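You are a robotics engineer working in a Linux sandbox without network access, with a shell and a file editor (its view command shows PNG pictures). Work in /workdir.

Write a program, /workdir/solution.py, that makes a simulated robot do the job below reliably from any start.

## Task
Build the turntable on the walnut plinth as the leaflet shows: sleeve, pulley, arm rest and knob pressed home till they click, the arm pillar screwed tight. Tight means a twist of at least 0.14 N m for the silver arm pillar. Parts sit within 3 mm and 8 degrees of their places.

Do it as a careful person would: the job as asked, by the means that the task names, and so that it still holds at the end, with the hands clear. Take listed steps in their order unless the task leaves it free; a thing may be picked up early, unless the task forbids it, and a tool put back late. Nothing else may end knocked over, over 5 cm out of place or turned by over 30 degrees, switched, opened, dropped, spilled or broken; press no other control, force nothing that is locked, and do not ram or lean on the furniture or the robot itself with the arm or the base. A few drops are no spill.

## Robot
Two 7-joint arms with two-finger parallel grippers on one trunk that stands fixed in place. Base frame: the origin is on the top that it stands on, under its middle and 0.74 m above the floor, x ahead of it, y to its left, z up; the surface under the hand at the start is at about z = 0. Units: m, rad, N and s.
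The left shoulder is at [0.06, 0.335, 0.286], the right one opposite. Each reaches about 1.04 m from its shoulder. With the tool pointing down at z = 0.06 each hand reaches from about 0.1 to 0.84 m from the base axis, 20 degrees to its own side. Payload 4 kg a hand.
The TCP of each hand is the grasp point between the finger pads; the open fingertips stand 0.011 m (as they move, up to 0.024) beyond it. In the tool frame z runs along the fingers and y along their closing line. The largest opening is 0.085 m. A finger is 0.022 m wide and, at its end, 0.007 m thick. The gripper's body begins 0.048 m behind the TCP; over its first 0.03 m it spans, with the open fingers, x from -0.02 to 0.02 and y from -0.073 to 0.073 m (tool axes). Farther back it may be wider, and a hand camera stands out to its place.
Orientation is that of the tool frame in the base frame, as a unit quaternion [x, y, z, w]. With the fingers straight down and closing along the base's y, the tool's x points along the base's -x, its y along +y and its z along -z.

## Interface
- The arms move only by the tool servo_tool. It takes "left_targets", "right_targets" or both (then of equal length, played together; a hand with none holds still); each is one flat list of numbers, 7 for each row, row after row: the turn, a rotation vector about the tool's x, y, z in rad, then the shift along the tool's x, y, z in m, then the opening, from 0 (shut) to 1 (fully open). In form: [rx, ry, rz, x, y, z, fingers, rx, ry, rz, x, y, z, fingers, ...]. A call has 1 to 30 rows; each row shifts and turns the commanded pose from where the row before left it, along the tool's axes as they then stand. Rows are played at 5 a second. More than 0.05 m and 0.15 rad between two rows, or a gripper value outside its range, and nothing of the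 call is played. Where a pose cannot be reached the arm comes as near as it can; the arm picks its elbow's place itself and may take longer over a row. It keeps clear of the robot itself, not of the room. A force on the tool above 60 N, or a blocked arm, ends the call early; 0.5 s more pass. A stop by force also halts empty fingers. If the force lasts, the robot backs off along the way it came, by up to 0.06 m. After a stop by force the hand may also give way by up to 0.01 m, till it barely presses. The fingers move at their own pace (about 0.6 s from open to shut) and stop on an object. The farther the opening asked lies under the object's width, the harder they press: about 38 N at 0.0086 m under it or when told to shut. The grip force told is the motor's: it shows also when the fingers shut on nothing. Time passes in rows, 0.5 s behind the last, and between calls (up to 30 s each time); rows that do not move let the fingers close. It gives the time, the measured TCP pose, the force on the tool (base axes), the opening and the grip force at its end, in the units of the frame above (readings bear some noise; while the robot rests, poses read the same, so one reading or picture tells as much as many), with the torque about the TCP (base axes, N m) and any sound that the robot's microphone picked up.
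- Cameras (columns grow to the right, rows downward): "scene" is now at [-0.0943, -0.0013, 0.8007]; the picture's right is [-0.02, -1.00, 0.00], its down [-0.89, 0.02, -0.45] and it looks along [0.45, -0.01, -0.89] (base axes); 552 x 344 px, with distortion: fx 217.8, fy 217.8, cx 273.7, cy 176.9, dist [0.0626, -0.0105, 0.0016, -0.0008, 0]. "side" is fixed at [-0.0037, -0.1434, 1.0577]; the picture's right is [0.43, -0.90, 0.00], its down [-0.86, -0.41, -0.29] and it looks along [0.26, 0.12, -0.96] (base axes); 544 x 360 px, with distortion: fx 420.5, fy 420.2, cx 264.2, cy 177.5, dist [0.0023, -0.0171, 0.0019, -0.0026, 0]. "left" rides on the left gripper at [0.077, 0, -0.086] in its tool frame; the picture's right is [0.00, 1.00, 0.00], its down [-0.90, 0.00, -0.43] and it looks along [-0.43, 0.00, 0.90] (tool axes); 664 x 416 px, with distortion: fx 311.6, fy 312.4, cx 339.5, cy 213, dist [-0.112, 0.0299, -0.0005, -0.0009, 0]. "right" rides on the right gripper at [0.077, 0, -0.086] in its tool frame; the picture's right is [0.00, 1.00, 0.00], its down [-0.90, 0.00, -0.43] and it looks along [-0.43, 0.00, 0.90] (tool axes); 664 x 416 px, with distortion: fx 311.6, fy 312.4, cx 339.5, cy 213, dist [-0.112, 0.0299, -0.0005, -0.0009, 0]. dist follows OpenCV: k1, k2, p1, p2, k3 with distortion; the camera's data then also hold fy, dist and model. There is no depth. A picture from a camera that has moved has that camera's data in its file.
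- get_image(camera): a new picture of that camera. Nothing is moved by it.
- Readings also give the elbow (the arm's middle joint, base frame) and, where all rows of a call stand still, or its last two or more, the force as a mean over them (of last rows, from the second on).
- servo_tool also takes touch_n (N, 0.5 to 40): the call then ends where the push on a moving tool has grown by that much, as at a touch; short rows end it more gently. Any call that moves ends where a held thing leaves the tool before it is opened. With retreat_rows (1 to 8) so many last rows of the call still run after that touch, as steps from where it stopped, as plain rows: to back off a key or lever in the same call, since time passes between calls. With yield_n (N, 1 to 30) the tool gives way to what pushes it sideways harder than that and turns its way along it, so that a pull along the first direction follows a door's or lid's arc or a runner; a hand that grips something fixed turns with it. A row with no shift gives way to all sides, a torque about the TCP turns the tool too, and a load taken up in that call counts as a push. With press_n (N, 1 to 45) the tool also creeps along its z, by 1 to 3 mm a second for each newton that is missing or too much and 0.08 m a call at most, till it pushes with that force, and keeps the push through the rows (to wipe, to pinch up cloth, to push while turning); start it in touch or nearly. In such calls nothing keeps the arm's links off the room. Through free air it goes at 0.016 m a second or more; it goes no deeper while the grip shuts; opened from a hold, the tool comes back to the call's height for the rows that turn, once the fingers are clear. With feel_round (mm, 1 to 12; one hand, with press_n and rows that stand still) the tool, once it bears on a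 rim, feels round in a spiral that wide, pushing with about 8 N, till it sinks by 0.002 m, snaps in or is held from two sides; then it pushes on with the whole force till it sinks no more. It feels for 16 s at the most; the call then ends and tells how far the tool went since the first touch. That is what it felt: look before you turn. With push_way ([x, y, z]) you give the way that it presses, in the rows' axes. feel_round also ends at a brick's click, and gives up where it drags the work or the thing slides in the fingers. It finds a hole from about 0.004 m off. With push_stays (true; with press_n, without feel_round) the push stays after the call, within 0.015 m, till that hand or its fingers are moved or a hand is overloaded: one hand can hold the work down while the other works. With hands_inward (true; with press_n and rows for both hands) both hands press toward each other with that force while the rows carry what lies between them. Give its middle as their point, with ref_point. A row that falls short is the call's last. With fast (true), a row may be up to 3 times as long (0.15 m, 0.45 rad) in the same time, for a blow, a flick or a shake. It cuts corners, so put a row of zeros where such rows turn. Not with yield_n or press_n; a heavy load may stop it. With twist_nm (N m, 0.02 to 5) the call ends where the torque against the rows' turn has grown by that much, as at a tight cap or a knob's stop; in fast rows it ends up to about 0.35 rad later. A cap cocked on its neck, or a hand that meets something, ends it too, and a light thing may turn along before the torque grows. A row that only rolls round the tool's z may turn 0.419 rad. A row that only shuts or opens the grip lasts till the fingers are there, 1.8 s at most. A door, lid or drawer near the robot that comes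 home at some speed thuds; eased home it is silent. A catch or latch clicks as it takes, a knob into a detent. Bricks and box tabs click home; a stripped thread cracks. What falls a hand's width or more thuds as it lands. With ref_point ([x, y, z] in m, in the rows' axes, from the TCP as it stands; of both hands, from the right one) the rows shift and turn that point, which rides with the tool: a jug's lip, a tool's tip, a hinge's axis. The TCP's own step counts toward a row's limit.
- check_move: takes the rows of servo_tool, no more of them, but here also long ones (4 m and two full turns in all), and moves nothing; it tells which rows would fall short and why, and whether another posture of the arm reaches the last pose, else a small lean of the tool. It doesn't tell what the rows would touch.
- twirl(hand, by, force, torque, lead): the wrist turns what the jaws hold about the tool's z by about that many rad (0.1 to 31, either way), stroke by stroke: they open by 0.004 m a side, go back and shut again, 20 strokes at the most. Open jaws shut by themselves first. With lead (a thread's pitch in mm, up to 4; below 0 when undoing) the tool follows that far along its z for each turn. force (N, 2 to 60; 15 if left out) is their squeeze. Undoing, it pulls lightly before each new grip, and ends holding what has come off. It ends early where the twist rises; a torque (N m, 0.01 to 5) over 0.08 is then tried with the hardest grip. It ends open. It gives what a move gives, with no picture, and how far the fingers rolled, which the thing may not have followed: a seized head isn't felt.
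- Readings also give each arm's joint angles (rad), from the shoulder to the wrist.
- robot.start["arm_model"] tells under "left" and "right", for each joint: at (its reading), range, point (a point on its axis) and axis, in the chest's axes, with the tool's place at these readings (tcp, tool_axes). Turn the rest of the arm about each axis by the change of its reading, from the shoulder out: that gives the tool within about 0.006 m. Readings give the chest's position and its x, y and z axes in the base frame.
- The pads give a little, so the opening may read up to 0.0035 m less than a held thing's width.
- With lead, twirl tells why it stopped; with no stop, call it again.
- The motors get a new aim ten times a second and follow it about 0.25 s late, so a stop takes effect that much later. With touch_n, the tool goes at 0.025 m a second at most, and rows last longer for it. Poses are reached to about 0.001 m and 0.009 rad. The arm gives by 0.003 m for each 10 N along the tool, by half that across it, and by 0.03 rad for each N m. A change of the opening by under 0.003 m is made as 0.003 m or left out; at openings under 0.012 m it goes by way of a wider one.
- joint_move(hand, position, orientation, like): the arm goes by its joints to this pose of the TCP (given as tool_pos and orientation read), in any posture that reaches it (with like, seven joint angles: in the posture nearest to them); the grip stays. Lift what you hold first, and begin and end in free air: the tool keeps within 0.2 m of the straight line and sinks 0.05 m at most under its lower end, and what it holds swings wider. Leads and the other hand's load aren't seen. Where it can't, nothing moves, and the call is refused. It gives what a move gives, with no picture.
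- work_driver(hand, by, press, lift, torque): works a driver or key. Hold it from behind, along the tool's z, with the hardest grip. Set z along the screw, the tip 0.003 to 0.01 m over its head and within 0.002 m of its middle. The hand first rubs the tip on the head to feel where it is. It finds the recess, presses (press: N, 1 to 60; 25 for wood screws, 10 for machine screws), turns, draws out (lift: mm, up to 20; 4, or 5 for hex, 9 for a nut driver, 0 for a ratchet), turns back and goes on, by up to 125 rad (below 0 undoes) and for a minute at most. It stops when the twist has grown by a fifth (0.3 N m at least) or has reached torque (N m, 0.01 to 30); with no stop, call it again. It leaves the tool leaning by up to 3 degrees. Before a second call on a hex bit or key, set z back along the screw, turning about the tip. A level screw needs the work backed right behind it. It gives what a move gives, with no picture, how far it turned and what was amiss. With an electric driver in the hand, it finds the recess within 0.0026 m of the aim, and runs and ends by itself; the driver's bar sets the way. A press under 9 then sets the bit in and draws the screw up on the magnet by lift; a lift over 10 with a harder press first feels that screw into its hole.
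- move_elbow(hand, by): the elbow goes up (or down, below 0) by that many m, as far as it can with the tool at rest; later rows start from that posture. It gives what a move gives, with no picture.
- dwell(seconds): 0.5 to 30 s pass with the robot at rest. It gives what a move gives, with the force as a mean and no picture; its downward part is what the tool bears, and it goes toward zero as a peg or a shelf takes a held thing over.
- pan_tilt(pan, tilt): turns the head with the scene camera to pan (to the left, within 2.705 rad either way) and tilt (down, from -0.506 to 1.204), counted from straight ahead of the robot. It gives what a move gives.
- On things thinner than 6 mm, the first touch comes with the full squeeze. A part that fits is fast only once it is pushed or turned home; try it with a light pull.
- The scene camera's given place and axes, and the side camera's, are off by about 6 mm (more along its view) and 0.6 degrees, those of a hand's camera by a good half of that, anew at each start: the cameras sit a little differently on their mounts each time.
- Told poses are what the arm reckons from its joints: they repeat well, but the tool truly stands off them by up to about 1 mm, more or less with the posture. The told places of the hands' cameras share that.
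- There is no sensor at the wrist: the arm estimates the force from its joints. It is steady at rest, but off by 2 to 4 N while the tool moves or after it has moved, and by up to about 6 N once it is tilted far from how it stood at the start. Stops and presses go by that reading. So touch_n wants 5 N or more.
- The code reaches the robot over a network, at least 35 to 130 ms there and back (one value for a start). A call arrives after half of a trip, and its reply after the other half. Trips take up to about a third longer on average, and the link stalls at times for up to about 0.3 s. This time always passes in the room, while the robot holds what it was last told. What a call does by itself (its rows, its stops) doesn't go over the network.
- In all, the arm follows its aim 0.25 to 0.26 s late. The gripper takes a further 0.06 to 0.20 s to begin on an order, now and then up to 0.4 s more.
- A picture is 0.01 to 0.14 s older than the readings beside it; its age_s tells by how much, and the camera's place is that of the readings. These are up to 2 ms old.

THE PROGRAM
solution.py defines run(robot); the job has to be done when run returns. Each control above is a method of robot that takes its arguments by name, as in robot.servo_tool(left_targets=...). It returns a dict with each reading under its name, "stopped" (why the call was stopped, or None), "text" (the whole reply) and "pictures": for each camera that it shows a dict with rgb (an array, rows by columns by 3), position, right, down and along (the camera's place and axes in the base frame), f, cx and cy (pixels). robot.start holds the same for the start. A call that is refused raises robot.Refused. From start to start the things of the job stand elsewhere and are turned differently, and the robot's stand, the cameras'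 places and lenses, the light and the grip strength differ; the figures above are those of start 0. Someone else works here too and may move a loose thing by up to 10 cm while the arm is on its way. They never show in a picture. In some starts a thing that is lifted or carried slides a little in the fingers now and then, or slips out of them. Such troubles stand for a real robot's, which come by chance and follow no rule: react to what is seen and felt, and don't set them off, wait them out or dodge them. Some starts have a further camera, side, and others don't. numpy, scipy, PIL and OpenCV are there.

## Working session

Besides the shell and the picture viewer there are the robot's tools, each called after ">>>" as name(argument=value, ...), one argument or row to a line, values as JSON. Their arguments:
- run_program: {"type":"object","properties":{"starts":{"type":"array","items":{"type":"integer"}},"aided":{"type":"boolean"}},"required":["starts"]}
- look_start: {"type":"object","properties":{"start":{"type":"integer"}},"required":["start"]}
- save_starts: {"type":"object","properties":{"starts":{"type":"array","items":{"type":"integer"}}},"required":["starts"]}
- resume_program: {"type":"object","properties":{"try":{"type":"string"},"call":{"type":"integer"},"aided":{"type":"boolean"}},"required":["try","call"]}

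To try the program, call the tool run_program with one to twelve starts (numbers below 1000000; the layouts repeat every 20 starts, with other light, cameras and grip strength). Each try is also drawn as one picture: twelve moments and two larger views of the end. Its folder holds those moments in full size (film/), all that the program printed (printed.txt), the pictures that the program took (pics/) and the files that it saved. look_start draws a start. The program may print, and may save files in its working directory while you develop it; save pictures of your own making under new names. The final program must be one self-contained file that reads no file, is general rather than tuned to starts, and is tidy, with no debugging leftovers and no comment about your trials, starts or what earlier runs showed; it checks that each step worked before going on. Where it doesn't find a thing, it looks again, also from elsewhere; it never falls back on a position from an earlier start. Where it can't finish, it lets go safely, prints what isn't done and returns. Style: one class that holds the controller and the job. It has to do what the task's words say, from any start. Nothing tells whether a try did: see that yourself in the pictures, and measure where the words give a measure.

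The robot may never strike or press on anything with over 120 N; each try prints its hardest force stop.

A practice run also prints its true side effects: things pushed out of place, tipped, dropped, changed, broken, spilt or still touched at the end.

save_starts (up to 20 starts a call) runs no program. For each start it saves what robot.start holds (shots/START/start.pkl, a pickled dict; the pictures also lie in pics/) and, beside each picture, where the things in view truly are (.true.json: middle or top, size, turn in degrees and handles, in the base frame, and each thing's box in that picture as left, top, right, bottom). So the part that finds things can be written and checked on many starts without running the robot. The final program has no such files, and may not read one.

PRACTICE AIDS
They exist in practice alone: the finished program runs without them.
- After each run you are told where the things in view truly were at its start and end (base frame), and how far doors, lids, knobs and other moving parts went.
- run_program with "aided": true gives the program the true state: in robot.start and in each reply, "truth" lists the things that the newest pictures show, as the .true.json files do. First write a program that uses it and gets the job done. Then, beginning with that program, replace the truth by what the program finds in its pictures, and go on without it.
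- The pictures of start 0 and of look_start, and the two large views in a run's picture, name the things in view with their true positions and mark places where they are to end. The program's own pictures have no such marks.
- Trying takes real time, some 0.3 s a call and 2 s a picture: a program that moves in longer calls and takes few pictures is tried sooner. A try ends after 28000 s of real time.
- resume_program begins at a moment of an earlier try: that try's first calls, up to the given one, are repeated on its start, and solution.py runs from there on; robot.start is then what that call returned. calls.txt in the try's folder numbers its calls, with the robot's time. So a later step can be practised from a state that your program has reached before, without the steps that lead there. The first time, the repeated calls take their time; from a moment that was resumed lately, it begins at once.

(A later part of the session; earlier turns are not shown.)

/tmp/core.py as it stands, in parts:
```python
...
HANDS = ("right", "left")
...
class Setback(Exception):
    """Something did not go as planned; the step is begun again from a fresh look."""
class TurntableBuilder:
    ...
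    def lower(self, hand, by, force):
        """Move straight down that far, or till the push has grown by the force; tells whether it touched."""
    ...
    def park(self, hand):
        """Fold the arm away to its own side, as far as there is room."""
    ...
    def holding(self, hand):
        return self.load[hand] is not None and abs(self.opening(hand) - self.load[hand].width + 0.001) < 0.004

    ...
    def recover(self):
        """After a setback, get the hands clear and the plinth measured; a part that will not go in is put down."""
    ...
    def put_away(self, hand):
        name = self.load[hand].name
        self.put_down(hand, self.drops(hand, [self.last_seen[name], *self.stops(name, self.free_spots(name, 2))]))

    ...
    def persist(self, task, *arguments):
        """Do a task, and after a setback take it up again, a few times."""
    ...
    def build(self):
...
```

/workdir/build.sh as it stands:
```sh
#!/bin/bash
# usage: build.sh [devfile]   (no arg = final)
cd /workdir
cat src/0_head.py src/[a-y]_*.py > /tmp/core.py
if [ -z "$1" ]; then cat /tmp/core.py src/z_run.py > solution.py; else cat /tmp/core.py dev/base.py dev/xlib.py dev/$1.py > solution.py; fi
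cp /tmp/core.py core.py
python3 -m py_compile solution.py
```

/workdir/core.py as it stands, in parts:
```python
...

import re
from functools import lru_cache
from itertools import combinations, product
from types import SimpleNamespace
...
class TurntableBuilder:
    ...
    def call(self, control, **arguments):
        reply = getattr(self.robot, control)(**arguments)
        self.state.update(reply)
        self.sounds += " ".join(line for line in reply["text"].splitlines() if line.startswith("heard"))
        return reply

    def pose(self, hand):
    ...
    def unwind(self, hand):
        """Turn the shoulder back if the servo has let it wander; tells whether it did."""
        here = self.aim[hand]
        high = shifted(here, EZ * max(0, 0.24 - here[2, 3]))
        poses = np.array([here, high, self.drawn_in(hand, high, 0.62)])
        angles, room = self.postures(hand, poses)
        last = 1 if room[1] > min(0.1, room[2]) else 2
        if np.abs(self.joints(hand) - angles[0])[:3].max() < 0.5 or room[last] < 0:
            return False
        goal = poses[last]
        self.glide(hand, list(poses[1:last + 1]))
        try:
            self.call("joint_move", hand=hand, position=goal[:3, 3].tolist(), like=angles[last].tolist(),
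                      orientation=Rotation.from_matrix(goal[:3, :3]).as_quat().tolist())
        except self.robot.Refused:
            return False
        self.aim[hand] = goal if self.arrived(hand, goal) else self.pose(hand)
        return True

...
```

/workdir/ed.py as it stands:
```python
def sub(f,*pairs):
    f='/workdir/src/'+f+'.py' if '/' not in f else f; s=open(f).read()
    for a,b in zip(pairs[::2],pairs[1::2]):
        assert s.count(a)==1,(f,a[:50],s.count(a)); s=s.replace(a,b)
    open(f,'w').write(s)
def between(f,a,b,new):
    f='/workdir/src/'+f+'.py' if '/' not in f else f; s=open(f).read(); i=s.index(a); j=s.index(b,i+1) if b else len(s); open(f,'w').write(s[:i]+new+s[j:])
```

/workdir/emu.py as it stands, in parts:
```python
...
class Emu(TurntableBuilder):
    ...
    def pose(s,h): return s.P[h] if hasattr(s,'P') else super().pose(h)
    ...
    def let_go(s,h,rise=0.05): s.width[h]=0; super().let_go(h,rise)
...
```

```bash
cd /workdir && cat src/f_plan.py src/g_hands.py
```

```text
    # ------------------------------------------------------------ planning a carry

    def seat(self, name):
        """The pose in which a part is home."""
        if name == "counterweight" and "tonearm" in self.fitted:
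            return self.where["tonearm"] @ frame(None, STEPS[name].seat - STEPS["tonearm"].seat)
        return self.plinth @ frame(None, STEPS[name].seat)

    def margin(self, name, tools, width, play):
        """How many times over (up to three) the hand has the room that it needs, with this play round the part."""
        shut = hand_spheres(width)
        spheres = np.vstack([hand_spheres(width + play), shut[shut[:, 2] == shut[:, 2].max()]])
        needed = 0.001 + 0.06 * (fingertip(width) - spheres[:, 2])
        gaps = clearance(self.obstacles([name]), carry_all(tools, spheres[:, :3]), spheres[:, 3], 3 * needed)
        return (gaps / needed).min(1)

    def grips(self, name, pose, ways=None):
        """For each hand, hold and spin about its axis: the tool's pose at a part, and how well the hand fits there."""
        ways = ways or holds(name)
        spins = np.array([pose @ frame(turn(spin * EZ)) for spin in ways.spins])
        tools = (spins[None] @ ways.tools[:, None]).reshape(-1, 4, 4)
        widths, merit = np.repeat(ways.widths, len(spins)), np.full((2, len(tools)), -np.inf)
        floor = self.ground(carry(pose, PARTS[name].edges[:, :3])).min()
        for width in np.unique(widths):
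            spheres = hand_spheres(width)
            able = np.nonzero((widths == width) & (tools[:, 2, 2] < -0.3) & (np.abs(tools[:, 2, 1]) < 0.45))[0]
            heights = tools[able, 2, :3] @ spheres[:, :3].T + tools[able, 2, 3:] - spheres[:, 3]
            able = able[heights.min(1) > floor + 0.001]
            if not len(able):
                continue
            fit = np.full(len(tools), -np.inf)
            tight = self.margin(name, tools[able], width, 0.004)
            able, tight = able[tight > 0.4], tight[tight > 0.4]
            if not len(able):
                continue
            fit[able] = (0.3 * self.margin(name, tools[able], width, 0.011).clip(-2, 2) - 0.8 / tight - 3 * (tight < 1)
                         - 2 * np.abs(tools[able, 2, 1]) - 0.7 * np.arccos(-tools[able, 2, 2].clip(-1, 1)))
            for k, hand in enumerate(HANDS):
                gap, room = self.room_for(hand, tools[able], spheres[spheres[:, 3] > 0.006], self.obstacles([name]), False)
                room = np.minimum(room, self.postures(hand, frame(None, 0.06 * EZ) @ tools[able])[1])
                merit[k, able] = np.where((gap > 0.012) & (room > 0.06),
                                          fit[able] - 0.15 / room.clip(0.06, 0.4) - 0.02 / gap.clip(0.012, 1), -np.inf)
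        shape = (len(ways.tools), len(spins))
        return SimpleNamespace(ways=ways, pose=pose, tools=tools.reshape(*shape, 4, 4), merit=merit.reshape(2, *shape))

    def takings(self, name, pose):
        """The grips on a part as it lies; one that is alike at both ends counts either way up."""
        part = PARTS[name]
        return [self.grips(name, p) for p in [pose, pose @ frame(turn(np.pi * EX), 2 * part.middle)][:1 + part.reversible]]

    def carries(self, starts, end, count=1, straight=False):
        """The best ways to carry a part from the grips at one pose to those at another.

        straight: the tool's z has to run along the part's axis."""
        ways, plans = end.ways, []
        for start, (k, hand) in product(starts, enumerate(HANDS)):
            able = np.nonzero(np.isfinite(start.merit[k].max(1) + end.merit[k].max(1))
                              & (np.abs(ways.leans) < (0.01 if straight else 4)))[0]
            if not len(able):
                continue
            wrists = [self.postures(hand, g.tools[able].reshape(-1, 4, 4))[0][:, 6].reshape(len(able), -1) for g in (start, end)]
            merit = (ways.merits[able, None, None] + start.merit[k, able, :, None] + end.merit[k, able, None, :]
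                     - 0.04 * np.abs(wrists[0][:, :, None] - wrists[1][:, None, :])
                     - 0.4 * (hand in self.parked) - 0.4 * (hand not in self.calibrated))
            for _ in range(count):
                h, i, j = np.unravel_index(merit.argmax(), merit.shape)
                if np.isfinite(merit[h, i, j]):
                    pick, drop = start.tools[able[h], i], end.tools[able[h], j]
                    plans.append(SimpleNamespace(hand=hand, merit=merit[h, i, j], width=ways.widths[able[h]], start=start.pose,
                                                 pick=pick, drop=drop, end=drop @ inverse(pick) @ start.pose))
                    alike = np.abs(ways.leans[able] - ways.leans[able[h]]) < 0.2
                    near = [np.cos(ways.spins - ways.spins[n]) > 0.8 for n in (i, j)]
                    merit -= 0.4 * alike[:, None, None] * (1.0 * near[0][:, None] + near[1])
                    merit[h, i, j] = -np.inf
        return sorted(plans, key=lambda plan: -plan.merit)

    def free_spots(self, name, count):
        """Flat places with room all round, where a part may be put down for a new grip."""
        feet = self.feet()[::3, ::3].reshape(-1, 3)
        around = (PARTS[name].radius + 0.012) * np.array([heading(k * np.pi / 4) for k in range(8)])
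        feet = feet[(np.ptp(self.ground(feet[:, None] + around), axis=1) == 0) & (feet[:, 0] > 0.12)]
        standing = [s for s in self.obstacles([name]) + MAST if not (s.half[:2] > 0.09).all()]
        gaps = np.min([distance(standing, feet + z * EZ) - 0.5 * z for z in (0.008, 0.03, 0.07)], 0) - PARTS[name].radius
        gaps = np.minimum(gaps, np.where(feet[:, 2] < 0.03, distance(placed(DECK.solids, self.plinth), feet + 0.03 * EZ), 1) - 0.04)
        reach = [np.abs(np.linalg.norm((feet - self.arms[hand].shoulder)[:, :2], axis=1) - 0.47) for hand in HANDS]
        merit = np.minimum(gaps, 0.05) - 0.05 * np.max(reach, 0) - 0.2 * np.min(reach, 0)
        spots = []
        while len(spots) < count:
            spots.append(feet[merit.argmax()])
            merit[np.linalg.norm(feet - spots[-1], axis=1) < 0.1] = -np.inf
        return spots

    def stops(self, name, spots):
        """Poses in which a part may be put down: for each spot, each way that it rests and each heading."""
        part = PARTS[name]
        for spot, tilt in product(spots, part.tilts[1:] if name == "hub" else part.tilts):
            for yaw in np.arange(8 if 0 < tilt < np.pi or part.keyed else 1) * np.pi / 4:
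                rotation = turn(yaw * EZ) @ turn(tilt * EY)
                pose = frame(rotation, spot - rotation @ part.middle)
                yield shifted(pose, (spot[2] - lowest(part, pose)) * EZ)

    def detours(self, name, starts, goal, straight):
        """Ways to put a part down elsewhere or otherwise, from where it is best carried on to its goal."""
        merits, spots, stops = goal.ways.merits, self.free_spots(name, 9), []
        taking = np.max([start.merit.max(2) for start in starts], 0) + merits
        fitting = np.where(np.abs(goal.ways.leans) < (0.01 if straight else 4), goal.merit.max(2), -np.inf)
        for batch in (spots[:2], spots[2:5], spots[5:]):
            stops += [self.grips(name, pose) for pose in self.stops(name, batch)]
            holding = np.array([stop.merit.max(2) for stop in stops])
            onward = (holding + merits + fitting).max((1, 2))
            for _ in range(2):
                further = (holding + onward[:, None, None]).max(0)
                onward = np.maximum(onward, (holding + merits + further).max((1, 2)) - 3)
            total = (holding + taking).max((1, 2)) + onward
            if total.max() > -12:
                break
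        plans = []
        for k in np.argsort(-total)[:4]:
            for plan in self.carries(starts, stops[k], 2) if np.isfinite(total[k]) else ():
                plan.merit += onward[k]
                plans.append(plan)
        return sorted(plans, key=lambda plan: -plan.merit)

    def drops(self, hand, ends):
        """The tool's poses that bring the held part, as it sits in the fingers, to one of the ends; the best first.

        Where the fingers would touch down before the part does, they stop that much short."""
        load, options = self.load[hand], []
        ways = hold_set([(inverse(load.pose), load.width, 0, 0)], PARTS[load.name].spins)
        for short in (0, 0.003, 0.006, 0.01, 0.016):
            for end in ends:
                grips = self.grips(load.name, shifted(end, short * EZ), ways)
                merit = grips.merit[HANDS.index(hand), 0] - 0.1 * self.effort(hand, grips.tools[0])
                options += [option for option in zip(merit, grips.tools[0]) if np.isfinite(option[0])]
            if options:
                break
        return [tool for _, tool in sorted(options, key=lambda option: -option[0])]

    # ------------------------------------------------------------ taking and putting down

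    def held(self, hand):
        """The pose of the part in the hand."""
        return self.pose(hand) @ self.load[hand].pose

    def holding(self, hand):
        return self.load[hand] is not None and abs(self.opening(hand) - self.load[hand].width + 0.001) < 0.004

    def ready(self, hand):
        """Get the other arm out of this one's way, and this one's camera measured; tells the views that it took."""
        self.park(self.other(hand))
        return [] if hand in self.calibrated else self.calibrate(hand)

    def play(self, name, tool, width):
        """How much wider than a part the jaws may stand here."""
        return next((p for p in (0.016, 0.011, 0.007) if self.margin(name, tool[None], width, p)[0] > 1.3), 0.004)

    def reach_for(self, name, plans):
        """Bring a hand over the part by the first of the plans that the arm can follow."""
        for plan in plans[:6]:
            self.ready(plan.hand)
            self.jaws[plan.hand] = plan.width and plan.width + self.play(name, plan.pick, plan.width)
            if self.travel(plan.hand, shifted(plan.pick, 0.045 * EZ), [plan.pick]):
                return plan
        return None

    def grip(self, name, plan, by_fork=False):
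        """Go down round the part under the hand and shut the jaws on it."""
        hand, part = plan.hand, PARTS[name]
        view, screens = self.look(hand), self.screens([name])
        spread = np.diag([0.002, 0.002, 0.0002, 0, 0, 0.01 * part.keyed])
        pose = self.refine(part, plan.start, [view], spread, (5, 3, 2, 2), screens)[0]
        if apart(pose, plan.start)[0] > 0.004 or not self.is_there(name, pose, [view], screens, 0.13):
            self.forget(name)
            raise Setback(f"the {name} is no longer where it was")
        self.where[name] = pose = self.fork_pose(pose, [view], screens) if by_fork else pose
        pick = pose @ inverse(plan.start) @ plan.pick
        self.steady(hand, shifted(pick, 0.024 * EZ))
        for force in (8, 11):
            left = self.pose(hand)[2, 3] - pick[2, 3]
            if left > 0.0004:
                self.shift(hand, -left * EZ, step=0.006, touch_n=force)
        if self.pose(hand)[2, 3] - pick[2, 3] > 0.0025:
            self.forget(name)
            raise Setback(f"the fingers met something above the {name}")
        self.set_jaws(hand, 0)
        self.load[hand] = SimpleNamespace(name=name, width=plan.width, pose=inverse(self.pose(hand)) @ pose, tries=0)
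        self.forget(name)
        if not self.holding(hand):
            raise Setback(f"the jaws did not get the {name}")

    def rise(self, hand, by):
        self.shift(hand, by * EZ, step=0.02)
        self.aim[hand] = self.pose(hand)

    def let_go(self, hand, rise=0.05):
        """Open the jaws round the part and draw them up."""
        load = self.load[hand]
        self.where[load.name], self.load[hand] = self.held(hand), None
        self.set_jaws(hand, load.width + max(0.006, min(0.011, self.play(load.name, self.pose(hand), load.width))))
        self.rise(hand, rise)

    def carry_to(self, hand, drops, height):
        """Bring the held part to that high over the first of the tool's poses that the arm gets to."""
        for drop in drops[:8]:
            if self.travel(hand, shifted(drop, height * EZ), [drop]):
                if not self.holding(hand):
                    raise Setback(f"the {self.load[hand].name} is gone from the fingers")
                return drop
        raise Setback(f"the {hand} hand finds no way with the {self.load[hand].name}")

    def put_down(self, hand, drops):
        """Set the held part down on a free spot."""
        drop = self.carry_to(hand, drops, 0.03)
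        for force in (5, 7):
            left = self.pose(hand)[2, 3] - drop[2, 3]
            if left > 0.0015:
                self.lower(hand, left + 0.004, force)
        self.let_go(hand)

    # ------------------------------------------------------------ fitting

    def drift(self, view, screens=()):
        """How far the plinth and what is on it seem shifted from this posture, and the share of edges found."""
        things = [(PLINTH, self.plinth)] + [(PARTS[name], self.where[name]) for name in self.fitted]
        screens = [solid for thing, pose in things for solid in placed(thing.solids, pose)] + list(screens)
        spread = np.array([0.0012, 0.0012, 0.0005, 0, 0, 0.002])

        def moved(x):
            return nudged(self.plinth, x * spread) @ inverse(self.plinth)

        x, found = self.fit_edges(lambda x: [(view, inverse(moved(x)) @ self.camera(view), *thing) for thing in things],
                                  6, (5, 3, 2, 2), screens)
        return moved(x), found

    def side_view(self, hand):
        """A picture of the held part by the other hand's camera, from beside the fingers, or None."""
        helper, part, pose = self.other(hand), PARTS[self.load[hand].name], self.held(hand)
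        poses, effort = self.vantages(helper, carry(pose, part.middle), (0.2, 0.25), (0.25, 0.45, 0.65), (-0.15, 0.1))
        eyes, points = (poses @ self.mount[helper])[:, :3, 3], carry(pose, part.edges[::3, :3])
        screens = placed(finger_solids(self.opening(hand)) + [cylinder(84, -300, -70)], self.pose(hand)) + self.screens()
        covered = np.array([hidden(screens, points, eye).mean() for eye in eyes])
        across = np.abs(unit(eyes - points.mean(0)) @ self.pose(hand)[:3, 1])
        return self.look_from(helper, poses, 0.1 * effort + 2 * covered - across) if helper in self.calibrated else None

    def study_load(self, hand, view, drift):
        """Fit how the part sits in the fingers; if it seems to have slid or tipped, look from the side as well."""
        load = self.load[hand]
        part, pose = PARTS[load.name], view.tool @ load.pose
        x, y, z = view.tool[:3, :3].T
        pivot, spin = carry(view.tool, (0, 0, fingertip(load.width) - 0.006)), 0.01 * z + 0.05 * part.keyed * pose[:3, 2]

        def freedoms(shifts, turns):
            return np.block([[shifts, np.cross(turns.T, pose[:3, 3] - pivot).T], [np.zeros((3, 3)), turns]])

        firm = freedoms(np.c_[0.001 * x, 0.0005 * y, 0.0004 * z], np.c_[0.008 * x, 0.02 * y, spin])
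        loose = freedoms(np.c_[0.0015 * x, 0.0005 * y, 0.004 * unit(z - EZ)], np.c_[0.008 * x, 0.1 * y, spin])
        fingers = placed(finger_solids(view.opening), view.tool)

        def fit(views):
            fits = [self.refine(part, pose, views, firm, (4, 3, 2, 2), fingers)[0]]
            fits += [self.refine(part, nudged(pose, loose @ (0, 0, slide, 0, tip, 0)), views, loose, (5, 3, 2, 2), fingers)[0]
                     for slide, tip in product((-1, 0, 1, 2), (0, -1.5, 1.5))]
            matches = [self.edge_match(part, f, views, fingers).mean() * (0.88 if k else 1) for k, f in enumerate(fits)]
            return fits[0], fits[int(np.argmax(matches))], max(matches)

        plain, best, match = fit([view])
        if best is not plain or match < 0.27 or load.tries > 1 or apart(plain, pose)[0] > 0.0015:
            side, best = self.side_view(hand), plain
            if side:
                side.tool = drift @ inverse(self.drift(side, fingers + placed(part.solids, pose))[0]) @ side.tool
                _, best, match = fit([view, side])
                self.park(self.other(hand))
        load.pose, load.match = inverse(view.tool) @ best, self.edge_match(part, best, [view], fingers).mean()
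        if match < 0.2:
            raise Setback(f"the {load.name} does not sit in the fingers as it should")

    @staticmethod
    def spin_at(name, seat, pose, freely=False):
        """The turn about its axis, of those that its seat allows, that is nearest to a part's own."""
        own = (inverse(seat) @ pose)[:3, :3]
        own = np.arctan2(own[1, 0] - own[0, 1], own[0, 0] + own[1, 1])
        allowed = np.array([0, np.pi]) if name == "rest" else PARTS[name].spins
        return own if freely else allowed[np.cos(allowed - own).argmax()]

    def line_up(self, hand, drops):
        """Bring the held part over its pin or hole; tells the pose in which it will be home, as seen from here."""
        load = self.load[hand]
        part, step = PARTS[load.name], STEPS[load.name]
        for _ in range(3):
            drop = self.carry_to(hand, drops, step.depth + 0.014 + 0.5 * min(load.width, 0.045))
            view, before = self.look(hand), load.pose
            drift, found = self.drift(view, placed(part.solids, self.held(hand)))
            if found < 0.35:
                raise Setback("the plinth is not where it was")
            self.study_load(hand, view, drift)
            home = drift @ self.seat(load.name)
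            home = home @ frame(turn(self.spin_at(load.name, home, self.held(hand), len(part.spins) == 24) * EZ))
            if apart(load.pose, before)[0] < 0.003 and apart(home @ inverse(load.pose), drop)[1] < 0.07:
                return home
            drops = self.drops(hand, [self.seat(load.name)])
        raise Setback(f"the {load.name} keeps shifting in the fingers")

    def insert(self, hand, home, short=0.0):
        """Lower the held part onto its pin or into its hole, till it bears or is that short of home."""
        name = self.load[hand].name
        depth = STEPS[name].depth

        def left():
            return self.held(hand)[2, 3] - home[2, 3]

        self.steady(hand, shifted(home @ inverse(self.load[hand].pose), (depth + 0.004) * EZ))
        felt = False
        for force in (6, 8, 8, 10, 12):
            touched = self.lower(hand, left() - (short or -0.005), force)
            if left() < max(short + 0.001, 0.0022 + THREAD_LENGTH * (name == "pillar")):
                return
            if touched and left() > depth / 2 and force > 6 and not felt:
                self.glide(hand, [self.aim[hand]] * 3, press_n=8, feel_round=3, push_way=(-self.aim[hand][2, :3]).tolist())
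                felt = True
        if left() > depth / 2:
            raise Setback(f"the {name} does not go in")

    def upright_share(self, hand):
        """How much of the held part's outline still shows as it did over its place; one that misses its pin tips over."""
        load, view, screens = self.load[hand], self.look(hand), self.screens()
        part, pose = PARTS[load.name], self.held(hand)
        pose = self.refine(part, pose, [view], self.freedoms(load.name, pose, 0.001, 0.05), (4, 3, 2, 2), screens)[0]
        return self.edge_match(part, pose, [view], screens).mean() / min(load.match, 0.55)

    def touch_top(self, name):
        """Lay the shut fingertips on a part's top; tells the hand, and how far the part stands above its seat."""
        top = PARTS[name].edges[:, 2].max()
        # The fingertips have to lie across both prongs of the arm rest's fork, or they wedge between them.
        ways = top_holds(top, 0, np.pi / 2 + np.array([0, 0.2, -0.2]), [0]) if name == "rest" else top_holds(top, 0, np.arange(12) * np.pi / 12)
        grips = self.grips(name, self.where[name] if name == "rest" else self.seat(name), ways)
        plan = self.reach_for(name, self.carries([grips], grips, 3))
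        if not plan:
            raise Setback(f"no hand gets over the {name}")
        hand, drift = plan.hand, self.drift(self.look(plan.hand))[0]
        pose = drift @ plan.pick
        self.steady(hand, shifted(pose, 0.012 * EZ))
        for force in (6, 8):
            self.lower(hand, self.pose(hand)[2, 3] - pose[2, 3] + 0.007, force)
        proud = self.pose(hand)[2, 3] - pose[2, 3]
        if proud < -0.004:
            self.forget(name)
            raise Setback(f"the {name} is not on its place")
        return hand, proud

    def clicked(self):
        return "snap" in self.sounds or "click" in self.sounds

    def press(self, hand, most):
        """Push straight down, harder and harder, till there is a click or the push is that hard."""
        total, force = np.zeros(3), np.zeros(3)
        rest = np.array(self.state[hand + "_contact_force"]) * (1, 1, 0)
        while not self.clicked() and force[2] < most - 2 and total[2] > -0.04:
            by = np.r_[np.clip(force[:2] / 5000, -0.001, 0.001), -np.clip((most - force[2]) / 3000, 0.001, 0.004)]
            if self.glide(hand, [shifted(self.aim[hand], by)] * 3):
                return
            total, force = total + by, np.array(self.state[hand + "_contact_force"]) - rest
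        self.shift(hand, -total, step=0.006)
        self.aim[hand] = self.pose(hand)

    def press_home(self, name):
        """Press a part that sits on its place till it clicks."""
        for _ in range(2):
            hand, proud = self.touch_top(name)
            if proud < 0.004:
                self.press(hand, 50)
            self.rise(hand, 0.05)
            if self.clicked():
                return
        raise Setback(f"the {name} does not click")

    def square_rest(self):
        """Turn the arm rest by its fork till that is seen to be in the line of the tonearm, and press it down."""
        ways = top_holds(0.0535, 0.018, np.zeros(1))
        for _ in range(4):
            start, seat = self.where["rest"], self.seat("rest")
            seat = shifted(seat, (start[2, 3] - seat[2, 3]) * EZ) @ frame(turn(self.spin_at("rest", seat, start) * EZ))
            plan = self.reach_for("rest", self.carries([self.grips("rest", start, ways)], self.grips("rest", seat, ways), 3))
            if not plan:
                raise Setback("no hand gets at the arm rest's fork")
            hand = plan.hand
            self.grip("rest", plan, by_fork=True)
            axis, yaw = frame(None, self.held(hand)[:3, 3]), turn_vector(seat[:3, :3] @ self.held(hand)[:3, :3].T)[2]
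            self.go(hand, [axis @ frame(turn(share * yaw * EZ)) @ inverse(axis) @ self.aim[hand]
                           for share in np.linspace(0, 1, 2 + int(abs(yaw) / 0.12))[1:]])
            if abs(yaw) < 0.05:
                self.press(hand, 20)
            self.let_go(hand)
            self.where["rest"] = seat
            if abs(yaw) < 0.05 or self.clicked():
                return
        raise Setback("the arm rest's fork does not stay square")

    def twirl(self, hand, by, twist):
        """Turn what is between the jaws clockwise; tells whether it stood firm against that twist."""
        reply = self.call("twirl", hand=hand, by=by, force=15, torque=twist, lead=THREAD_PITCH)
        self.aim[hand], self.jaws[hand] = self.pose(hand), self.opening(hand)
        return "rose to the torque" in reply["text"] and abs(reply["fingers rolled"]) < 0.3

    def screw(self, hand):
        """Run the held pillar down its stud and tighten it."""
        self.where["pillar"], self.load[hand] = self.seat("pillar"), None
        self.tight = any(self.twirl(hand, 31, SNUG_TWIST) for _ in range(5))
        if self.tight:
            self.twirl(hand, 0.5, FULL_TWIST)
        self.rise(hand, 0.05)
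        if not self.tight:
            raise Setback("the pillar does not come tight")
```

```bash
cd /workdir && cat src/h_track.py src/i_job.py
```

```text
    # ------------------------------------------------------------ keeping track of things

    def forget(self, name):
        if name in self.where:
            self.last_seen[name] = self.where.pop(name)

    def is_there(self, name, pose, views, screens, least=0.25):
        return self.likeness(name, pose, views, screens) > least

    def middle(self, name):
        return carry(self.where[name], PARTS[name].middle)

    def close_ups(self, point, count, distances=(0.17, 0.21, 0.27), views=(), axis=0 * EZ):
        """Pictures of a point from near by and from different sides, by the hand that is at work if it can.

        views: those at hand; axis: a line to look along, as far as that can be done."""
        hands = sorted(HANDS, key=lambda h: (self.load[h] is None, h in self.parked))
        taken, screens = [], self.screens(self.where)
        for hand in hands:
            if self.load[self.other(hand)] or len(taken) == count:
                break
            self.ready(hand)
            if not self.load[hand]:
                self.jaws[hand] = OPEN
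            poses, _ = self.vantages(hand, point, distances, (-0.45, -0.2, 0, 0.25))
            eyes = (poses @ self.mount[hand])[:, :3, 3]
            around = point + 0.012 * np.array([EX, -EX, EY, -EY]) + 0.008 * EZ
            cost = (0.5 * np.array([hidden(screens, around, eye).sum() for eye in eyes]) + 8 * np.linalg.norm(eyes - point, axis=1)
                    - 4 * np.minimum(np.abs(unit(eyes - point) @ axis), 0.7))
            while len(taken) < count and len(poses):
                alike = sum(np.exp(8 * (unit(eyes - point) @ unit(self.camera(v)[:3, 3] - point) - 1)) for v in [*views, *taken])
                view = self.look_from(hand, poses, cost + 0.2 * self.effort(hand, poses) + 2 * alike)
                if not view:
                    break
                taken.append(view)
        return taken

    def audit(self, views, but=None):
        """Forget the loose parts that the views should show and do not."""
        for name in [name for name in self.where if name not in self.fitted + [but]]:
            part, screens = PARTS[name], self.screens([name])
            points = carry(self.where[name], part.edges[::5, :3])
            clear = [view for view in views if self.shows(view, points, screens)[1].mean() > 0.7
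                     and np.linalg.norm(self.camera(view)[:3, 3] - self.middle(name)) < 0.33]
            if clear and not (self.is_there(name, self.where[name], clear, screens)
                              or self.is_there(name, self.refit(name, clear)[0], clear, screens)):
                self.forget(name)

    def refit(self, name, views):
        """A part's pose and likeness, fitted anew from where it is thought to be."""
        pose, screens = self.where[name], self.screens([name])
        if name in SMALL_PARTS:
            free = self.settle(name, pose, views, screens)
            pose, credit = max(free, self.lay_flat(name, free[0], views, screens), key=lambda fit: fit[1])
            return self.right_way_up(name, pose, views, screens), credit
        pose = self.refine(PARTS[name], pose, views, self.freedoms(name, pose, 0.002, 0.01), (5, 3, 2, 2), screens)[0]
        return pose, self.likeness(name, pose, views, screens)

    def inspect(self, name):
        """Look at a part from near by, to know just how it lies; tells the credit, and forgets the part if that is low."""
        part, views, credit = PARTS[name], [], 0.35
        for _ in range(2):
            views += self.close_ups(self.middle(name), 2, 0.8 * part.radius + np.array([0.15, 0.19, 0.25]), views,
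                                    self.where[name][:3, 2] * (name == "knob"))
            if len(views) < 2:
                break
            fits = [self.refit(name, views)]
            if name in SMALL_PARTS:
                pose, credit = self.recognise(name, self.middle(name), views, 0.008, self.screens([name]))
                fits.append((pose, credit - 0.05))
            pose, credit = max(fits, key=lambda fit: fit[1])
            if credit < 0.1:
                break
            self.where[name] = pose
            if credit > 0.6:
                break
        if credit < 0.3:
            self.forget(name)
        self.audit(views, name)
        return credit

    def missing(self):
        held = [load.name for load in self.load.values() if load]
        return [name for name in STEPS if name not in self.where and name not in held]

    @staticmethod
    def clash(one, two):
        return np.linalg.norm(one.middle - two.middle) < 0.013

    def finds(self, name, chart, views, count):
        """The poses that the views suggest for a part, the likeliest first."""
        finds = []
        for spot in self.spots(name, *chart, count):
            pose, credit = self.try_spot(name, spot, views)
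            finds.append(SimpleNamespace(name=name, pose=pose, credit=credit, middle=carry(pose, PARTS[name].middle)))
            if credit > 1:
                break
        finds.sort(key=lambda find: -find.credit)
        return [find for k, find in enumerate(finds) if not any(self.clash(find, better) for better in finds[:k])]

    def examine(self, name, finds):
        """Look at the doubtful finds of a part from near by, and keep the one that holds up."""
        best, most, last = None, 0.35, self.last_seen.get(name)
        for find in finds:
            self.where[name] = find.pose
            credit = self.inspect(name)
            pose = self.where.pop(name, None)
            if credit > most:
                best, most = pose, credit
            if credit > 0.55:
                break
        self.last_seen[name] = last
        if best is not None:
            self.where[name] = best

    def take_stock(self, views, count):
        """Find the missing parts in the views, trying so many spots for each."""
        chart = self.chart(views)
        for stage in STAGES:
            options = [self.finds(name, chart, views, count) for name in stage if name in self.missing()]
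            options = {finds[0].name: finds for finds in options if finds}
            choice = max(product(*(finds[:3] for finds in options.values())),
                         key=lambda c: sum(find.credit for find in c) - sum(self.clash(*pair) for pair in combinations(c, 2)))
            for find in sorted(choice, key=lambda find: -find.credit):
                taken = [SimpleNamespace(middle=self.middle(name)) for name in self.where if name not in self.fitted]
                finds = [f for f in sorted(options[find.name], key=lambda f: f is not find)
                         if f.credit > 0 and not any(self.clash(f, other) for other in taken)]
                if finds and finds[0].credit > max([0.55] + [f.credit + 0.15 for f in finds[1:]]):
                    self.where[find.name] = finds[0].pose
                else:
                    self.examine(find.name, finds[:1 + count // 3])

    def scan(self, points, views=()):
        """Pictures of these points on the table, by one hand and then by the other for what is left."""
        views = list(views)
        for hand in sorted(HANDS, key=lambda h: h in self.parked):
            near = points[points[:, 1] * np.sign(self.arms[hand].shoulder[1]) > -0.22]
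            if len(near) and np.sum(sum(self.in_sight(v.hand, v.tool, near) for v in views) + np.zeros(len(near)) < 2) > 0.1 * len(near):
                views += self.ready(hand)
                views += self.survey(hand, near, views)
        return views

    def search(self, needed=()):
        """Find the missing parts round where they were last, and the needed ones anywhere on the table."""
        for name in self.missing():
            if self.last_seen.get(name) is not None and name in self.missing() and (name in needed or name not in self.given_up):
                x, y, _ = carry(inverse(self.board), carry(self.last_seen[name], PARTS[name].middle))
                reach = PARTS[name].radius + 0.11
                views = self.scan(self.patch((x - reach, x + reach), (y - reach, y + reach)))
                self.audit(views)
                self.take_stock(views, 6)
        if set(needed) & set(self.missing()):
            views = self.scan(self.patch((-0.39, 0.36), (-0.66, 0.66)))
            self.audit(views)
            self.take_stock(views, 15)
        self.given_up = set(self.missing())

    def locate(self, name):
        """Know where all loose parts are, and just how this one lies."""
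        for _ in range(3):
            self.search([name])
            if name in self.where:
                self.inspect(name)
                self.search()
            if name in self.where:
                return
        raise Setback(f"the {name} is not to be found")

    def check_plinth(self):
        """Measure the plinth's pose again, and find it anew if it has been moved."""
        old = self.plinth
        for anew in (False, True):
            if anew:
                self.plinth = self.glimpse_plinth(self.overview())[1]
            views = self.close_ups(carry(self.plinth, (-0.03, 0, PLINTH_TOP * MM)), 2 + anew, (0.27, 0.32))
            if anew:
                self.place_plinth(views)
            screens = [solid for name in self.fitted for solid in placed(PARTS[name].solids, self.plinth @ inverse(old) @ self.where[name])]
            screens += [solid for hand in HANDS if self.load[hand] for view in views
                        for solid in placed(PARTS[self.load[hand].name].solids, view.tool @ self.load[hand].pose)]
            pose, found = self.refine(DECK, self.plinth, views, np.array([0.004, 0.004, 0, 0, 0, 0.02]), (10, 8, 5, 3, 2, 2), screens)
            if found > 0.45:
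                self.plinth = pose
                self.where.update({name: pose @ inverse(old) @ self.where[name] for name in self.fitted})
                return
        self.plinth = old

    # ------------------------------------------------------------ the job

    def get_bearings(self):
        """Find the plinth, the leaflet and the parts."""
        self.calibrated.clear()
        self.find_plinth()
        views = []
        for hand in HANDS:
            views += self.ready(hand)
            self.place_leaflet(views)
            views += self.survey(hand, self.patch((-0.36, 0.36), (-0.54, 0.12) if hand == "right" else (-0.21, 0.42)), views)
            self.place_leaflet(views)
            self.adjust(hand, [view for view in views if view.hand == hand], PLINTH, (3, 2, 2))
        self.place_shirt(views)
        for count in (6, 15):
            self.take_stock(views, count)
        self.search(STEPS)

    def carrier(self):
        return next((hand for hand in HANDS if self.load[hand]), None)

    def on_seat(self, name, pose):
        """Whether a part in this pose sits on its pin or in its hole, wanting at most to be pressed or screwed home."""
        part, step = PARTS[name], STEPS[name]
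        x, y, z = carry(inverse(self.seat(name)) @ pose, part.middle) - part.middle
        upright = abs(pose[2, 2]) if part.reversible else pose[2, 2]
        return np.hypot(x, y) < 0.003 and -0.004 < z < (step.depth - 0.003 if step.fastening else 0.003) and upright > 0.98

    def fetch(self, name):
        """Take a part so that it can be fitted, if need be after putting it down elsewhere or otherwise."""
        straight = STEPS[name].fastening == "thread"
        for _ in range(5):
            starts, goal = self.takings(name, self.where[name]), self.grips(name, self.seat(name))
            direct = self.reach_for(name, self.carries(starts, goal, 3, straight))
            plan = direct or self.reach_for(name, self.detours(name, starts, goal, straight))
            if not plan and distance(self.clutter, self.middle(name)) < 0.04:
                self.dent_shirt(0.008)
                continue
            if not plan:
                break
            self.grip(name, plan)
            self.rise(plan.hand, 0.04)
            if direct:
                return plan
            self.put_down(plan.hand, self.drops(plan.hand, [plan.end]) or [plan.drop])
            self.locate(name)
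        raise Setback(f"no hand can bring the {name} to its place")

    def bring(self, name):
        """Carry a part to the plinth and set it on its pin or in its hole."""
        hand, fastening = self.carrier(), STEPS[name].fastening
        if hand:
            drops = self.drops(hand, [self.seat(name)])
        else:
            plan = self.fetch(name)
            hand, drops = plan.hand, [plan.drop] + self.drops(plan.hand, [self.seat(name)])
        self.load[hand].tries += 1
        home = self.line_up(hand, drops)
        self.sounds = ""
        self.insert(hand, home, 0.003 if name == "rest" else 0)
        if name not in self.doubted and self.upright_share(hand) < 0.45:
            self.doubted.add(name)
            raise Setback(f"the {name} has tipped in the fingers")
        if fastening == "thread":
            self.screw(hand)
        else:
            if fastening == "click" and name != "rest":
                self.press(hand, 18)
            self.let_go(hand)

    def fasten(self, name):
        """Press or screw home a part that sits on its place."""
        if STEPS[name].fastening == "thread" and not self.tight:
            grips = self.grips(name, self.where[name])
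            plan = self.reach_for(name, self.carries([grips], grips, 3, True))
            if not plan:
                raise Setback(f"no hand gets at the {name}")
            self.grip(name, plan)
            self.screw(plan.hand)
        if name == "rest" and not self.clicked():
            self.square_rest()
        if STEPS[name].fastening == "click" and not self.clicked():
            self.press_home(name)

    def verify(self, name):
        """Make sure by sight that a part is where it belongs."""
        part, seat = PARTS[name], self.seat(name)
        pose = seat @ frame(turn(self.spin_at(name, seat, self.where[name]) * EZ))
        self.where[name] = pose
        views = self.close_ups(self.middle(name), 1, 0.8 * part.radius + np.array([0.15, 0.19, 0.25]))
        screens = self.screens([name])
        drift = self.drift(views[0], placed(part.solids, pose))[0] if views else np.eye(4)
        spread = np.array([0.0005, 0.0005, 0.002, 0, 0, 0.05 * part.keyed])
        seen = self.refine(part, drift @ pose, views, spread, (5, 3, 2, 2), screens)[0]
        self.where[name] = inverse(drift) @ seen
        length, angle = apart(self.where[name], pose)
        if views and (length > 0.0025 or angle > 0.12 or not self.is_there(name, seen, views, screens)):
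            self.inspect(name)
            if (name not in self.where or not self.on_seat(name, self.where[name])
                    or abs(self.middle(name)[2] - carry(seat, part.middle)[2]) > 0.003):
                raise Setback(f"the {name} is not in its place")
            self.where[name] = seat @ frame(turn(self.spin_at(name, seat, self.where[name], name != "rest") * EZ))

    def recover(self):
        """After a setback, get the hands clear and the plinth measured; a part that will not go in is put down."""
        for hand in HANDS:
            self.aim[hand] = self.pose(hand)
            load = self.load[hand]
            if load and not self.holding(hand):
                self.last_seen[load.name], self.load[hand] = self.held(hand), None
                self.jaws[hand] = self.opening(hand) if self.opening(hand) < load.width else load.width + 0.008
            if hand not in self.parked:
                self.rise(hand, 0.05 * (self.pose(hand)[2, 3] < 0.16))
        if self.calibrated:
            self.check_plinth()
        hand = self.carrier()
        if hand and (self.load[hand].tries > 1 or not self.drops(hand, [self.seat(self.load[hand].name)])):
            self.put_away(hand)

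    def put_away(self, hand):
        name = self.load[hand].name
        self.put_down(hand, self.drops(hand, [self.last_seen[name], *self.stops(name, self.free_spots(name, 2))]))

    def fit(self, name):
        """One step of the leaflet."""
        if not self.carrier():
            self.locate(name)
        if self.carrier() or not self.on_seat(name, self.where[name]):
            self.bring(name)
        self.fasten(name)
        self.verify(name)
        self.fitted.append(name)

    def persist(self, task, *arguments):
        """Do a task, and after a setback take it up again, a few times."""
        self.sounds, self.clutter, trouble = "", self.shirt, None
        for _ in range(8):
            try:
                if trouble:
                    self.recover()
                return task(*arguments)
            except Setback as setback:
                trouble = setback
                self.report(f"Setback: {trouble}.")
        raise trouble

    def report(self, text):
        print(text)

    def stand_clear(self):
        """Let go of what is held and fold both arms away."""
        for hand in sorted(HANDS, key=lambda h: h in self.parked):
            try:
                if self.load[hand] and self.holding(hand):
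                    self.put_away(hand)
                self.park(hand)
            except Setback as trouble:
                self.report(str(trouble))

    def build(self):
        try:
            self.persist(self.get_bearings)
            for name in STEPS:
                self.persist(self.fit, name)
        except Setback as trouble:
            self.report(f"Not done: {', '.join(name for name in STEPS if name not in self.fitted)} ({trouble}).")
        else:
            self.report("The turntable is built.")
        if self.plinth is not None:
            self.stand_clear()
```

```bash
cd /workdir && cat ed.py | head -30; cat dev/base.py | head -60; cat dev/a1.py; wc -l dev/xlib.py
```

```text
def sub(f,*pairs):
    f='/workdir/src/'+f+'.py' if '/' not in f else f; s=open(f).read()
    for a,b in zip(pairs[::2],pairs[1::2]):
        assert s.count(a)==1,(f,a[:50],s.count(a)); s=s.replace(a,b)
    open(f,'w').write(s)
def between(f,a,b,new):
    f='/workdir/src/'+f+'.py' if '/' not in f else f; s=open(f).read(); i=s.index(a); j=s.index(b,i+1) if b else len(s); open(f,'w').write(s[:i]+new+s[j:])


import pickle, time, traceback
np.set_printoptions(precision=2, suppress=True, linewidth=200)
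FULL = dict(pulley='brass motor pulley', sleeve='brass bearing sleeve', hub='cream drive hub', idler='rubber idler wheel', pillar='silver arm pillar', knob='teal speed knob', rest='black arm rest', counterweight='brass counterweight', adapter='yellow singles adapter', weight='black record weight', platter='spoked platter', tonearm='tonearm', plinth='walnut plinth', leaflet='turntable leaflet')
class Dev(TurntableBuilder):
    def __init__(self, robot):
        self.shots = []; self.truth = {}; self.n = 0; self.tag = ''; self.t0 = time.time()
        super().__init__(robot)
        self.note(robot.start)
    def note(self, reply):
        for t in reply.get('truth') or []:
            for k, n in FULL.items():
                if n == t['name']: self.truth[k] = t
    def call(self, control, **a):
        r = super().call(control, **a); self.n += 1; self.note(r); self.reply = r
        return r
    def shortfall(self, hand, poses):
        r = super().shortfall(hand, poses); self.n += 1
        if r: self.log('short', r[:170])
        return r
    def look(self, hand):
        v = super().look(hand)
        self.shots.append(dict(hand=hand, tool=v.tool, opening=v.opening, lens=v.lens, rgb=self.reply['pictures'][hand]['rgb'], tag=self.tag, n=self.n, truth=dict(self.truth), q=self.joints(hand)))
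        v.id = len(self.shots) - 1
        return v
    def log(self, *a):
        print(f"[{self.n} {self.state['time_s']:.0f}s v{len(self.shots)}]", *a, file=self.__dict__.setdefault('lf', None) or self.__dict__.__setitem__('lf', open('log.txt', 'w')) or self.lf, flush=True)
    KEEP = 'mount calibrated plinth board leaflet clutter shirt where fitted'.split()
    def save(self):
        pickle.dump(dict(shots=self.shots, truth=self.truth, start={k: v for k, v in self.state.items() if k not in ('pictures','truth')}, **{k: getattr(self, k) for k in self.KEEP}), open('dump.pkl', 'wb'))
    def checkpoint(self, label):
        d={k: v for k, v in self.__dict__.items() if k not in ('robot','shots','lf','reply','views','said')}
        d['state']={k: v for k, v in self.state.items() if k!='pictures'}
        pickle.dump(d, open(f'cp_{label}.pkl', 'wb')); open('cps.txt','a').write(f'{label} {self.n}\n')
    def true(self, n):
        t=self.truth[n]; return f"{n} {carry(inverse(self.plinth),t['centre'])*1e3} z{np.array(t['foot_top_z'])*1e3} tilt{t['tilt']} yaw{t['yaw']}"
    def said(self):
        r=self.reply; h='right' if 'right_contact_force' in r else 'left'
        return ' | '.join(l for l in r['text'].splitlines() if not l.startswith(('left_','right_','left joints','right joints','stops so far','chest','head ','time_s','pictures','truth')))[:400].replace('the force on the tool changed by as much as was asked','touch').split('; the commanded')[0]
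def run(robot):
    if 'CP' in globals():
        import base64, zlib
        b = Dev.__new__(Dev); b.__dict__.update(pickle.loads(zlib.decompress(base64.b64decode(CP)))); b.robot = robot; b.shots = []; b.views = []; b.t0 = time.time(); b.resumed = True
        b.state.update(robot.start)
    else: b = Dev(robot); b.resumed = False
    try: main(b)
    except Exception: b.log(traceback.format_exc()); print('CRASH', traceback.format_exc()[-500:])
    b.log('real', round(time.time() - b.t0)); b.save()
_uw = Dev.unwind
def _unwind(self, hand):
    q = self.joints(hand); r = _uw(self, hand); self.log('unwind', r, q, self.joints(hand)); return r
Dev.unwind = _unwind
def main(b):
    if b.resumed: b.get_bearings=lambda:None; f=b.fit; b.fit=lambda n: n in b.fitted or f(n)
    b.build()
58 dev/xlib.py
```

```bash
cd /workdir && cp -r src src_bak_1340 && python3 - <<'E'
from ed import *
sub('0_head','import re\n','import re\nfrom contextlib import suppress\n')
sub('c_move','''        reply = getattr(self.robot, control)(**arguments)
''','''        try:
            reply = getattr(self.robot, control)(**arguments)
        except self.robot.Refused as refusal:
            raise Setback(f"{control} was refused ({refusal})") from None
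''','''as_quat().tolist())
        except self.robot.Refused:
''','''as_quat().tolist())
        except Setback:
''')
between('i_job','    def persist(','    def build(','''    def persist(self, task, *arguments):
        """Do a task, and take it up again, a few times, after a setback or a fit that had nothing to work on."""
        self.sounds, self.clutter, trouble = "", self.shirt, None
        for _ in range(8):
            try:
                if trouble:
                    self.recover()
                return task(*arguments)
            except (Setback, ValueError) as setback:
                trouble = setback
                self.report(f"Setback: {trouble}.")
        raise Setback(trouble)

    def report(self, text):
        print(text)

    def stand_clear(self):
        """Put down what is held, on the spot if it can go nowhere else, and fold both arms away."""
        for hand in sorted(HANDS, key=lambda h: h in self.parked):
            with suppress(Setback):
                if self.holding(hand):
                    self.put_away(hand)
            with suppress(Setback):
                if self.holding(hand):
                    self.lower(hand, self.pose(hand)[2, 3], 6)
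                    self.let_go(hand)
                self.park(hand)

''')
sub('i_job','''    def put_away(self, hand):
''','''    def put_away(self, hand):
        """Set the held part down where it came from or on a free spot."""
''')
E
cat dev/xlib.py; ./build.sh a1; export OMP_NUM_THREADS=1 OPENBLAS_NUM_THREADS=1; (timeout 500 python3 emu.py 3 | tail -3) & (timeout 500 python3 emu.py 18 | tail -3); wait
```

```text
def tilt(pose): return np.degrees(angle_between(pose[:3, 2], EZ))
def bmid(n,pose):
    e=PARTS[n].edges[:,:3]; return carry(pose,(e.min(0)+e.max(0))/2)
def D(p): return f"{p.hand[0]}{-p.merit:.1f}/{np.degrees(np.arccos(-p.pick[2,2].clip(-1,1))):.0f}>{np.degrees(np.arcsin(-p.drop[2,0])):.0f}"
def P(b,x): return (carry(inverse(b.plinth),x)*1e3).round(1)
def ERR(b,n,pose):
    if n not in b.truth: return ''
    t=b.truth[n]; return f"err{((bmid(n,pose)-t['centre'])*1e3).round(1)} tilt{tilt(pose):.0f}/{t['tilt']}"
def wrap(name,after=None,before=None):
    f=getattr(Dev,name)
    def g(b,*a,**k):
        if before: before(b,*a,**k)
        r=f(b,*a,**k)
        if after:
            try: after(b,r,*a,**k)
            except Exception: b.log('LOGERR',name,traceback.format_exc()[-300:])
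        return r
    setattr(Dev,name,g)
def st(b,h,t):
    s=b.state; b.log(t,h[0],P(b,b.held(h)[:3,3] if b.load[h] else b.pose(h)[:3,3]),'F',s[h+'_contact_force'],'w',s[h+'_grip_width'],b.said()[:160])
def tag(t):
    def f(b,*a,**k): b.tag=t+' '+' '.join(x for x in a if isinstance(x,str) and x in PARTS)
    return f
wrap('report',lambda b,r,t:b.log('REPORT',t))
wrap('fit',lambda b,r,n:b.log('== DONE',n,b.true(n) if n in b.truth else ''),None)
wrap('persist',None,lambda b,t,*a:a and a[0] not in b.fitted and (b.log('== STEP',a[0]),b.checkpoint(a[0])))
wrap('calibrate',None,lambda b,h:setattr(b,'tag','cal'))
wrap('survey',lambda b,r,h,*a,**k:b.log('survey',h,len(r)),lambda b,*a,**k:setattr(b,'tag','survey'))
wrap('inspect',lambda b,r,n:b.log('inspect',n,round(r,2),ERR(b,n,b.where[n]) if n in b.where else 'GONE'),tag('inspect'))
wrap('verify',lambda b,r,n:b.log('verify',n,P(b,b.where[n][:3,3]),ERR(b,n,b.where[n])),tag('verify'))
wrap('is_there',lambda b,r,n,p,V,S,*a:(not r or b.tag.startswith(('grip','verify'))) and b.log('there',n,r,round(b.likeness(n,p,V,S),2),'' if r else ERR(b,n,p)))
wrap('reach_for',lambda b,r,n,pl:b.log('plan',n,len(pl),r and D(r),r and (carry(inverse(r.pick)@r.start,PARTS[n].middle)*1e3).round(1),r and round(b.jaws[r.hand]*1e3)))
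wrap('grip',lambda b,r,n,p,**k:st(b,p.hand,'gripped'),tag('grip'))
wrap('put_down',lambda b,r,h,d:st(b,h,'put'))
def _sl0(b,h,v,d): b.l0=b.load[h].pose
wrap('side_view',lambda b,r,h:b.log('side view',bool(r)))
wrap('study_load',lambda b,r,h,v,d:b.log('inhand',((b.load[h].pose-b.l0)[:3,3]*1e3).round(1),np.degrees(turn_vector(b.load[h].pose[:3,:3]@b.l0[:3,:3].T)).round(1),round(b.edge_match(PARTS[b.load[h].name],b.held(h),[v]).mean(),2),ERR(b,b.load[h].name,b.held(h))),_sl0)
wrap('drift',lambda b,r,*a:b.log('drift',((r[0]@b.plinth-b.plinth)[:3,3]*1e3).round(1),round(r[1],2)))
wrap('upright_share',lambda b,r,h:b.log('upright',b.load[h].name,round(r,2),round(b.load[h].match,2),ERR(b,b.load[h].name,b.held(h))),tag('seated'))
wrap('line_up',None,tag('lineup'))
wrap('lower',lambda b,r,h,by,f:st(b,h,f'lower{by*1e3:.1f}/{f}'))
wrap('press',lambda b,r,h,m:b.log('pressed',m,'maxF',b.maxf,b.sounds),lambda b,*a:setattr(b,'maxf',0))
wrap('touch_top',lambda b,r,n:b.log('proud',n,round(r[1]*1e3,1)),tag('top'))
wrap('check_plinth',lambda b,r:b.log('plinth',(b.plinth-b.p0)[:3,3]*1e3,b.true('plinth') if 'plinth' in b.truth else ''),lambda b:(setattr(b,'p0',b.plinth),setattr(b,'tag','plinth')))
def _call(b,r,c,**a):
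    b.maxf=max(getattr(b,'maxf',0),*[r.get(h+'_contact_force',[0,0,0])[2] for h in HANDS])
    if c=='twirl' or a.get('feel_round'): st(b,a.get('hand') or ('left' if 'left_targets' in a else 'right'),c)
    elif 'heard' in r['text'] or (r['stopped'] and 'as much as' not in r['stopped']): b.log('NOTE',c,b.said())
    for n in ('leaflet','plinth',*PARTS):
        if n in b.truth:
            c=np.array(b.truth[n]['centre']); o=b.__dict__.setdefault('tc',{}).get(n,c); b.tc[n]=c
            cur=next((s for s in STEPS if s not in b.fitted),None)
            if n!=cur and np.linalg.norm(c-o)>0.0015: b.log('MOVED',n,((c-o)*1e3).round(),b.truth[n]['tilt'])
wrap('call',_call)
def _fs(b,r,n,c,V,k): b.log('finds',n,len(V),*[f"{f.credit:.2f}/{np.linalg.norm(bmid(n,f.pose)-b.truth[n]['centre'])*1e3 if n in b.truth else -1:.0f}" for f in r[:3]])
wrap('finds',_fs)
wrap('take_stock',lambda b,r,V,k:b.log('stock missing',b.missing()))
wrap('search',None,lambda b,*a:b.missing() and b.log('search',b.missing()))
3 T299 looks66 bad0 cpu15 
18 T339 looks69 bad0 cpu16 rest r10.0 put90 l5.0 l1.1 l1.1
```

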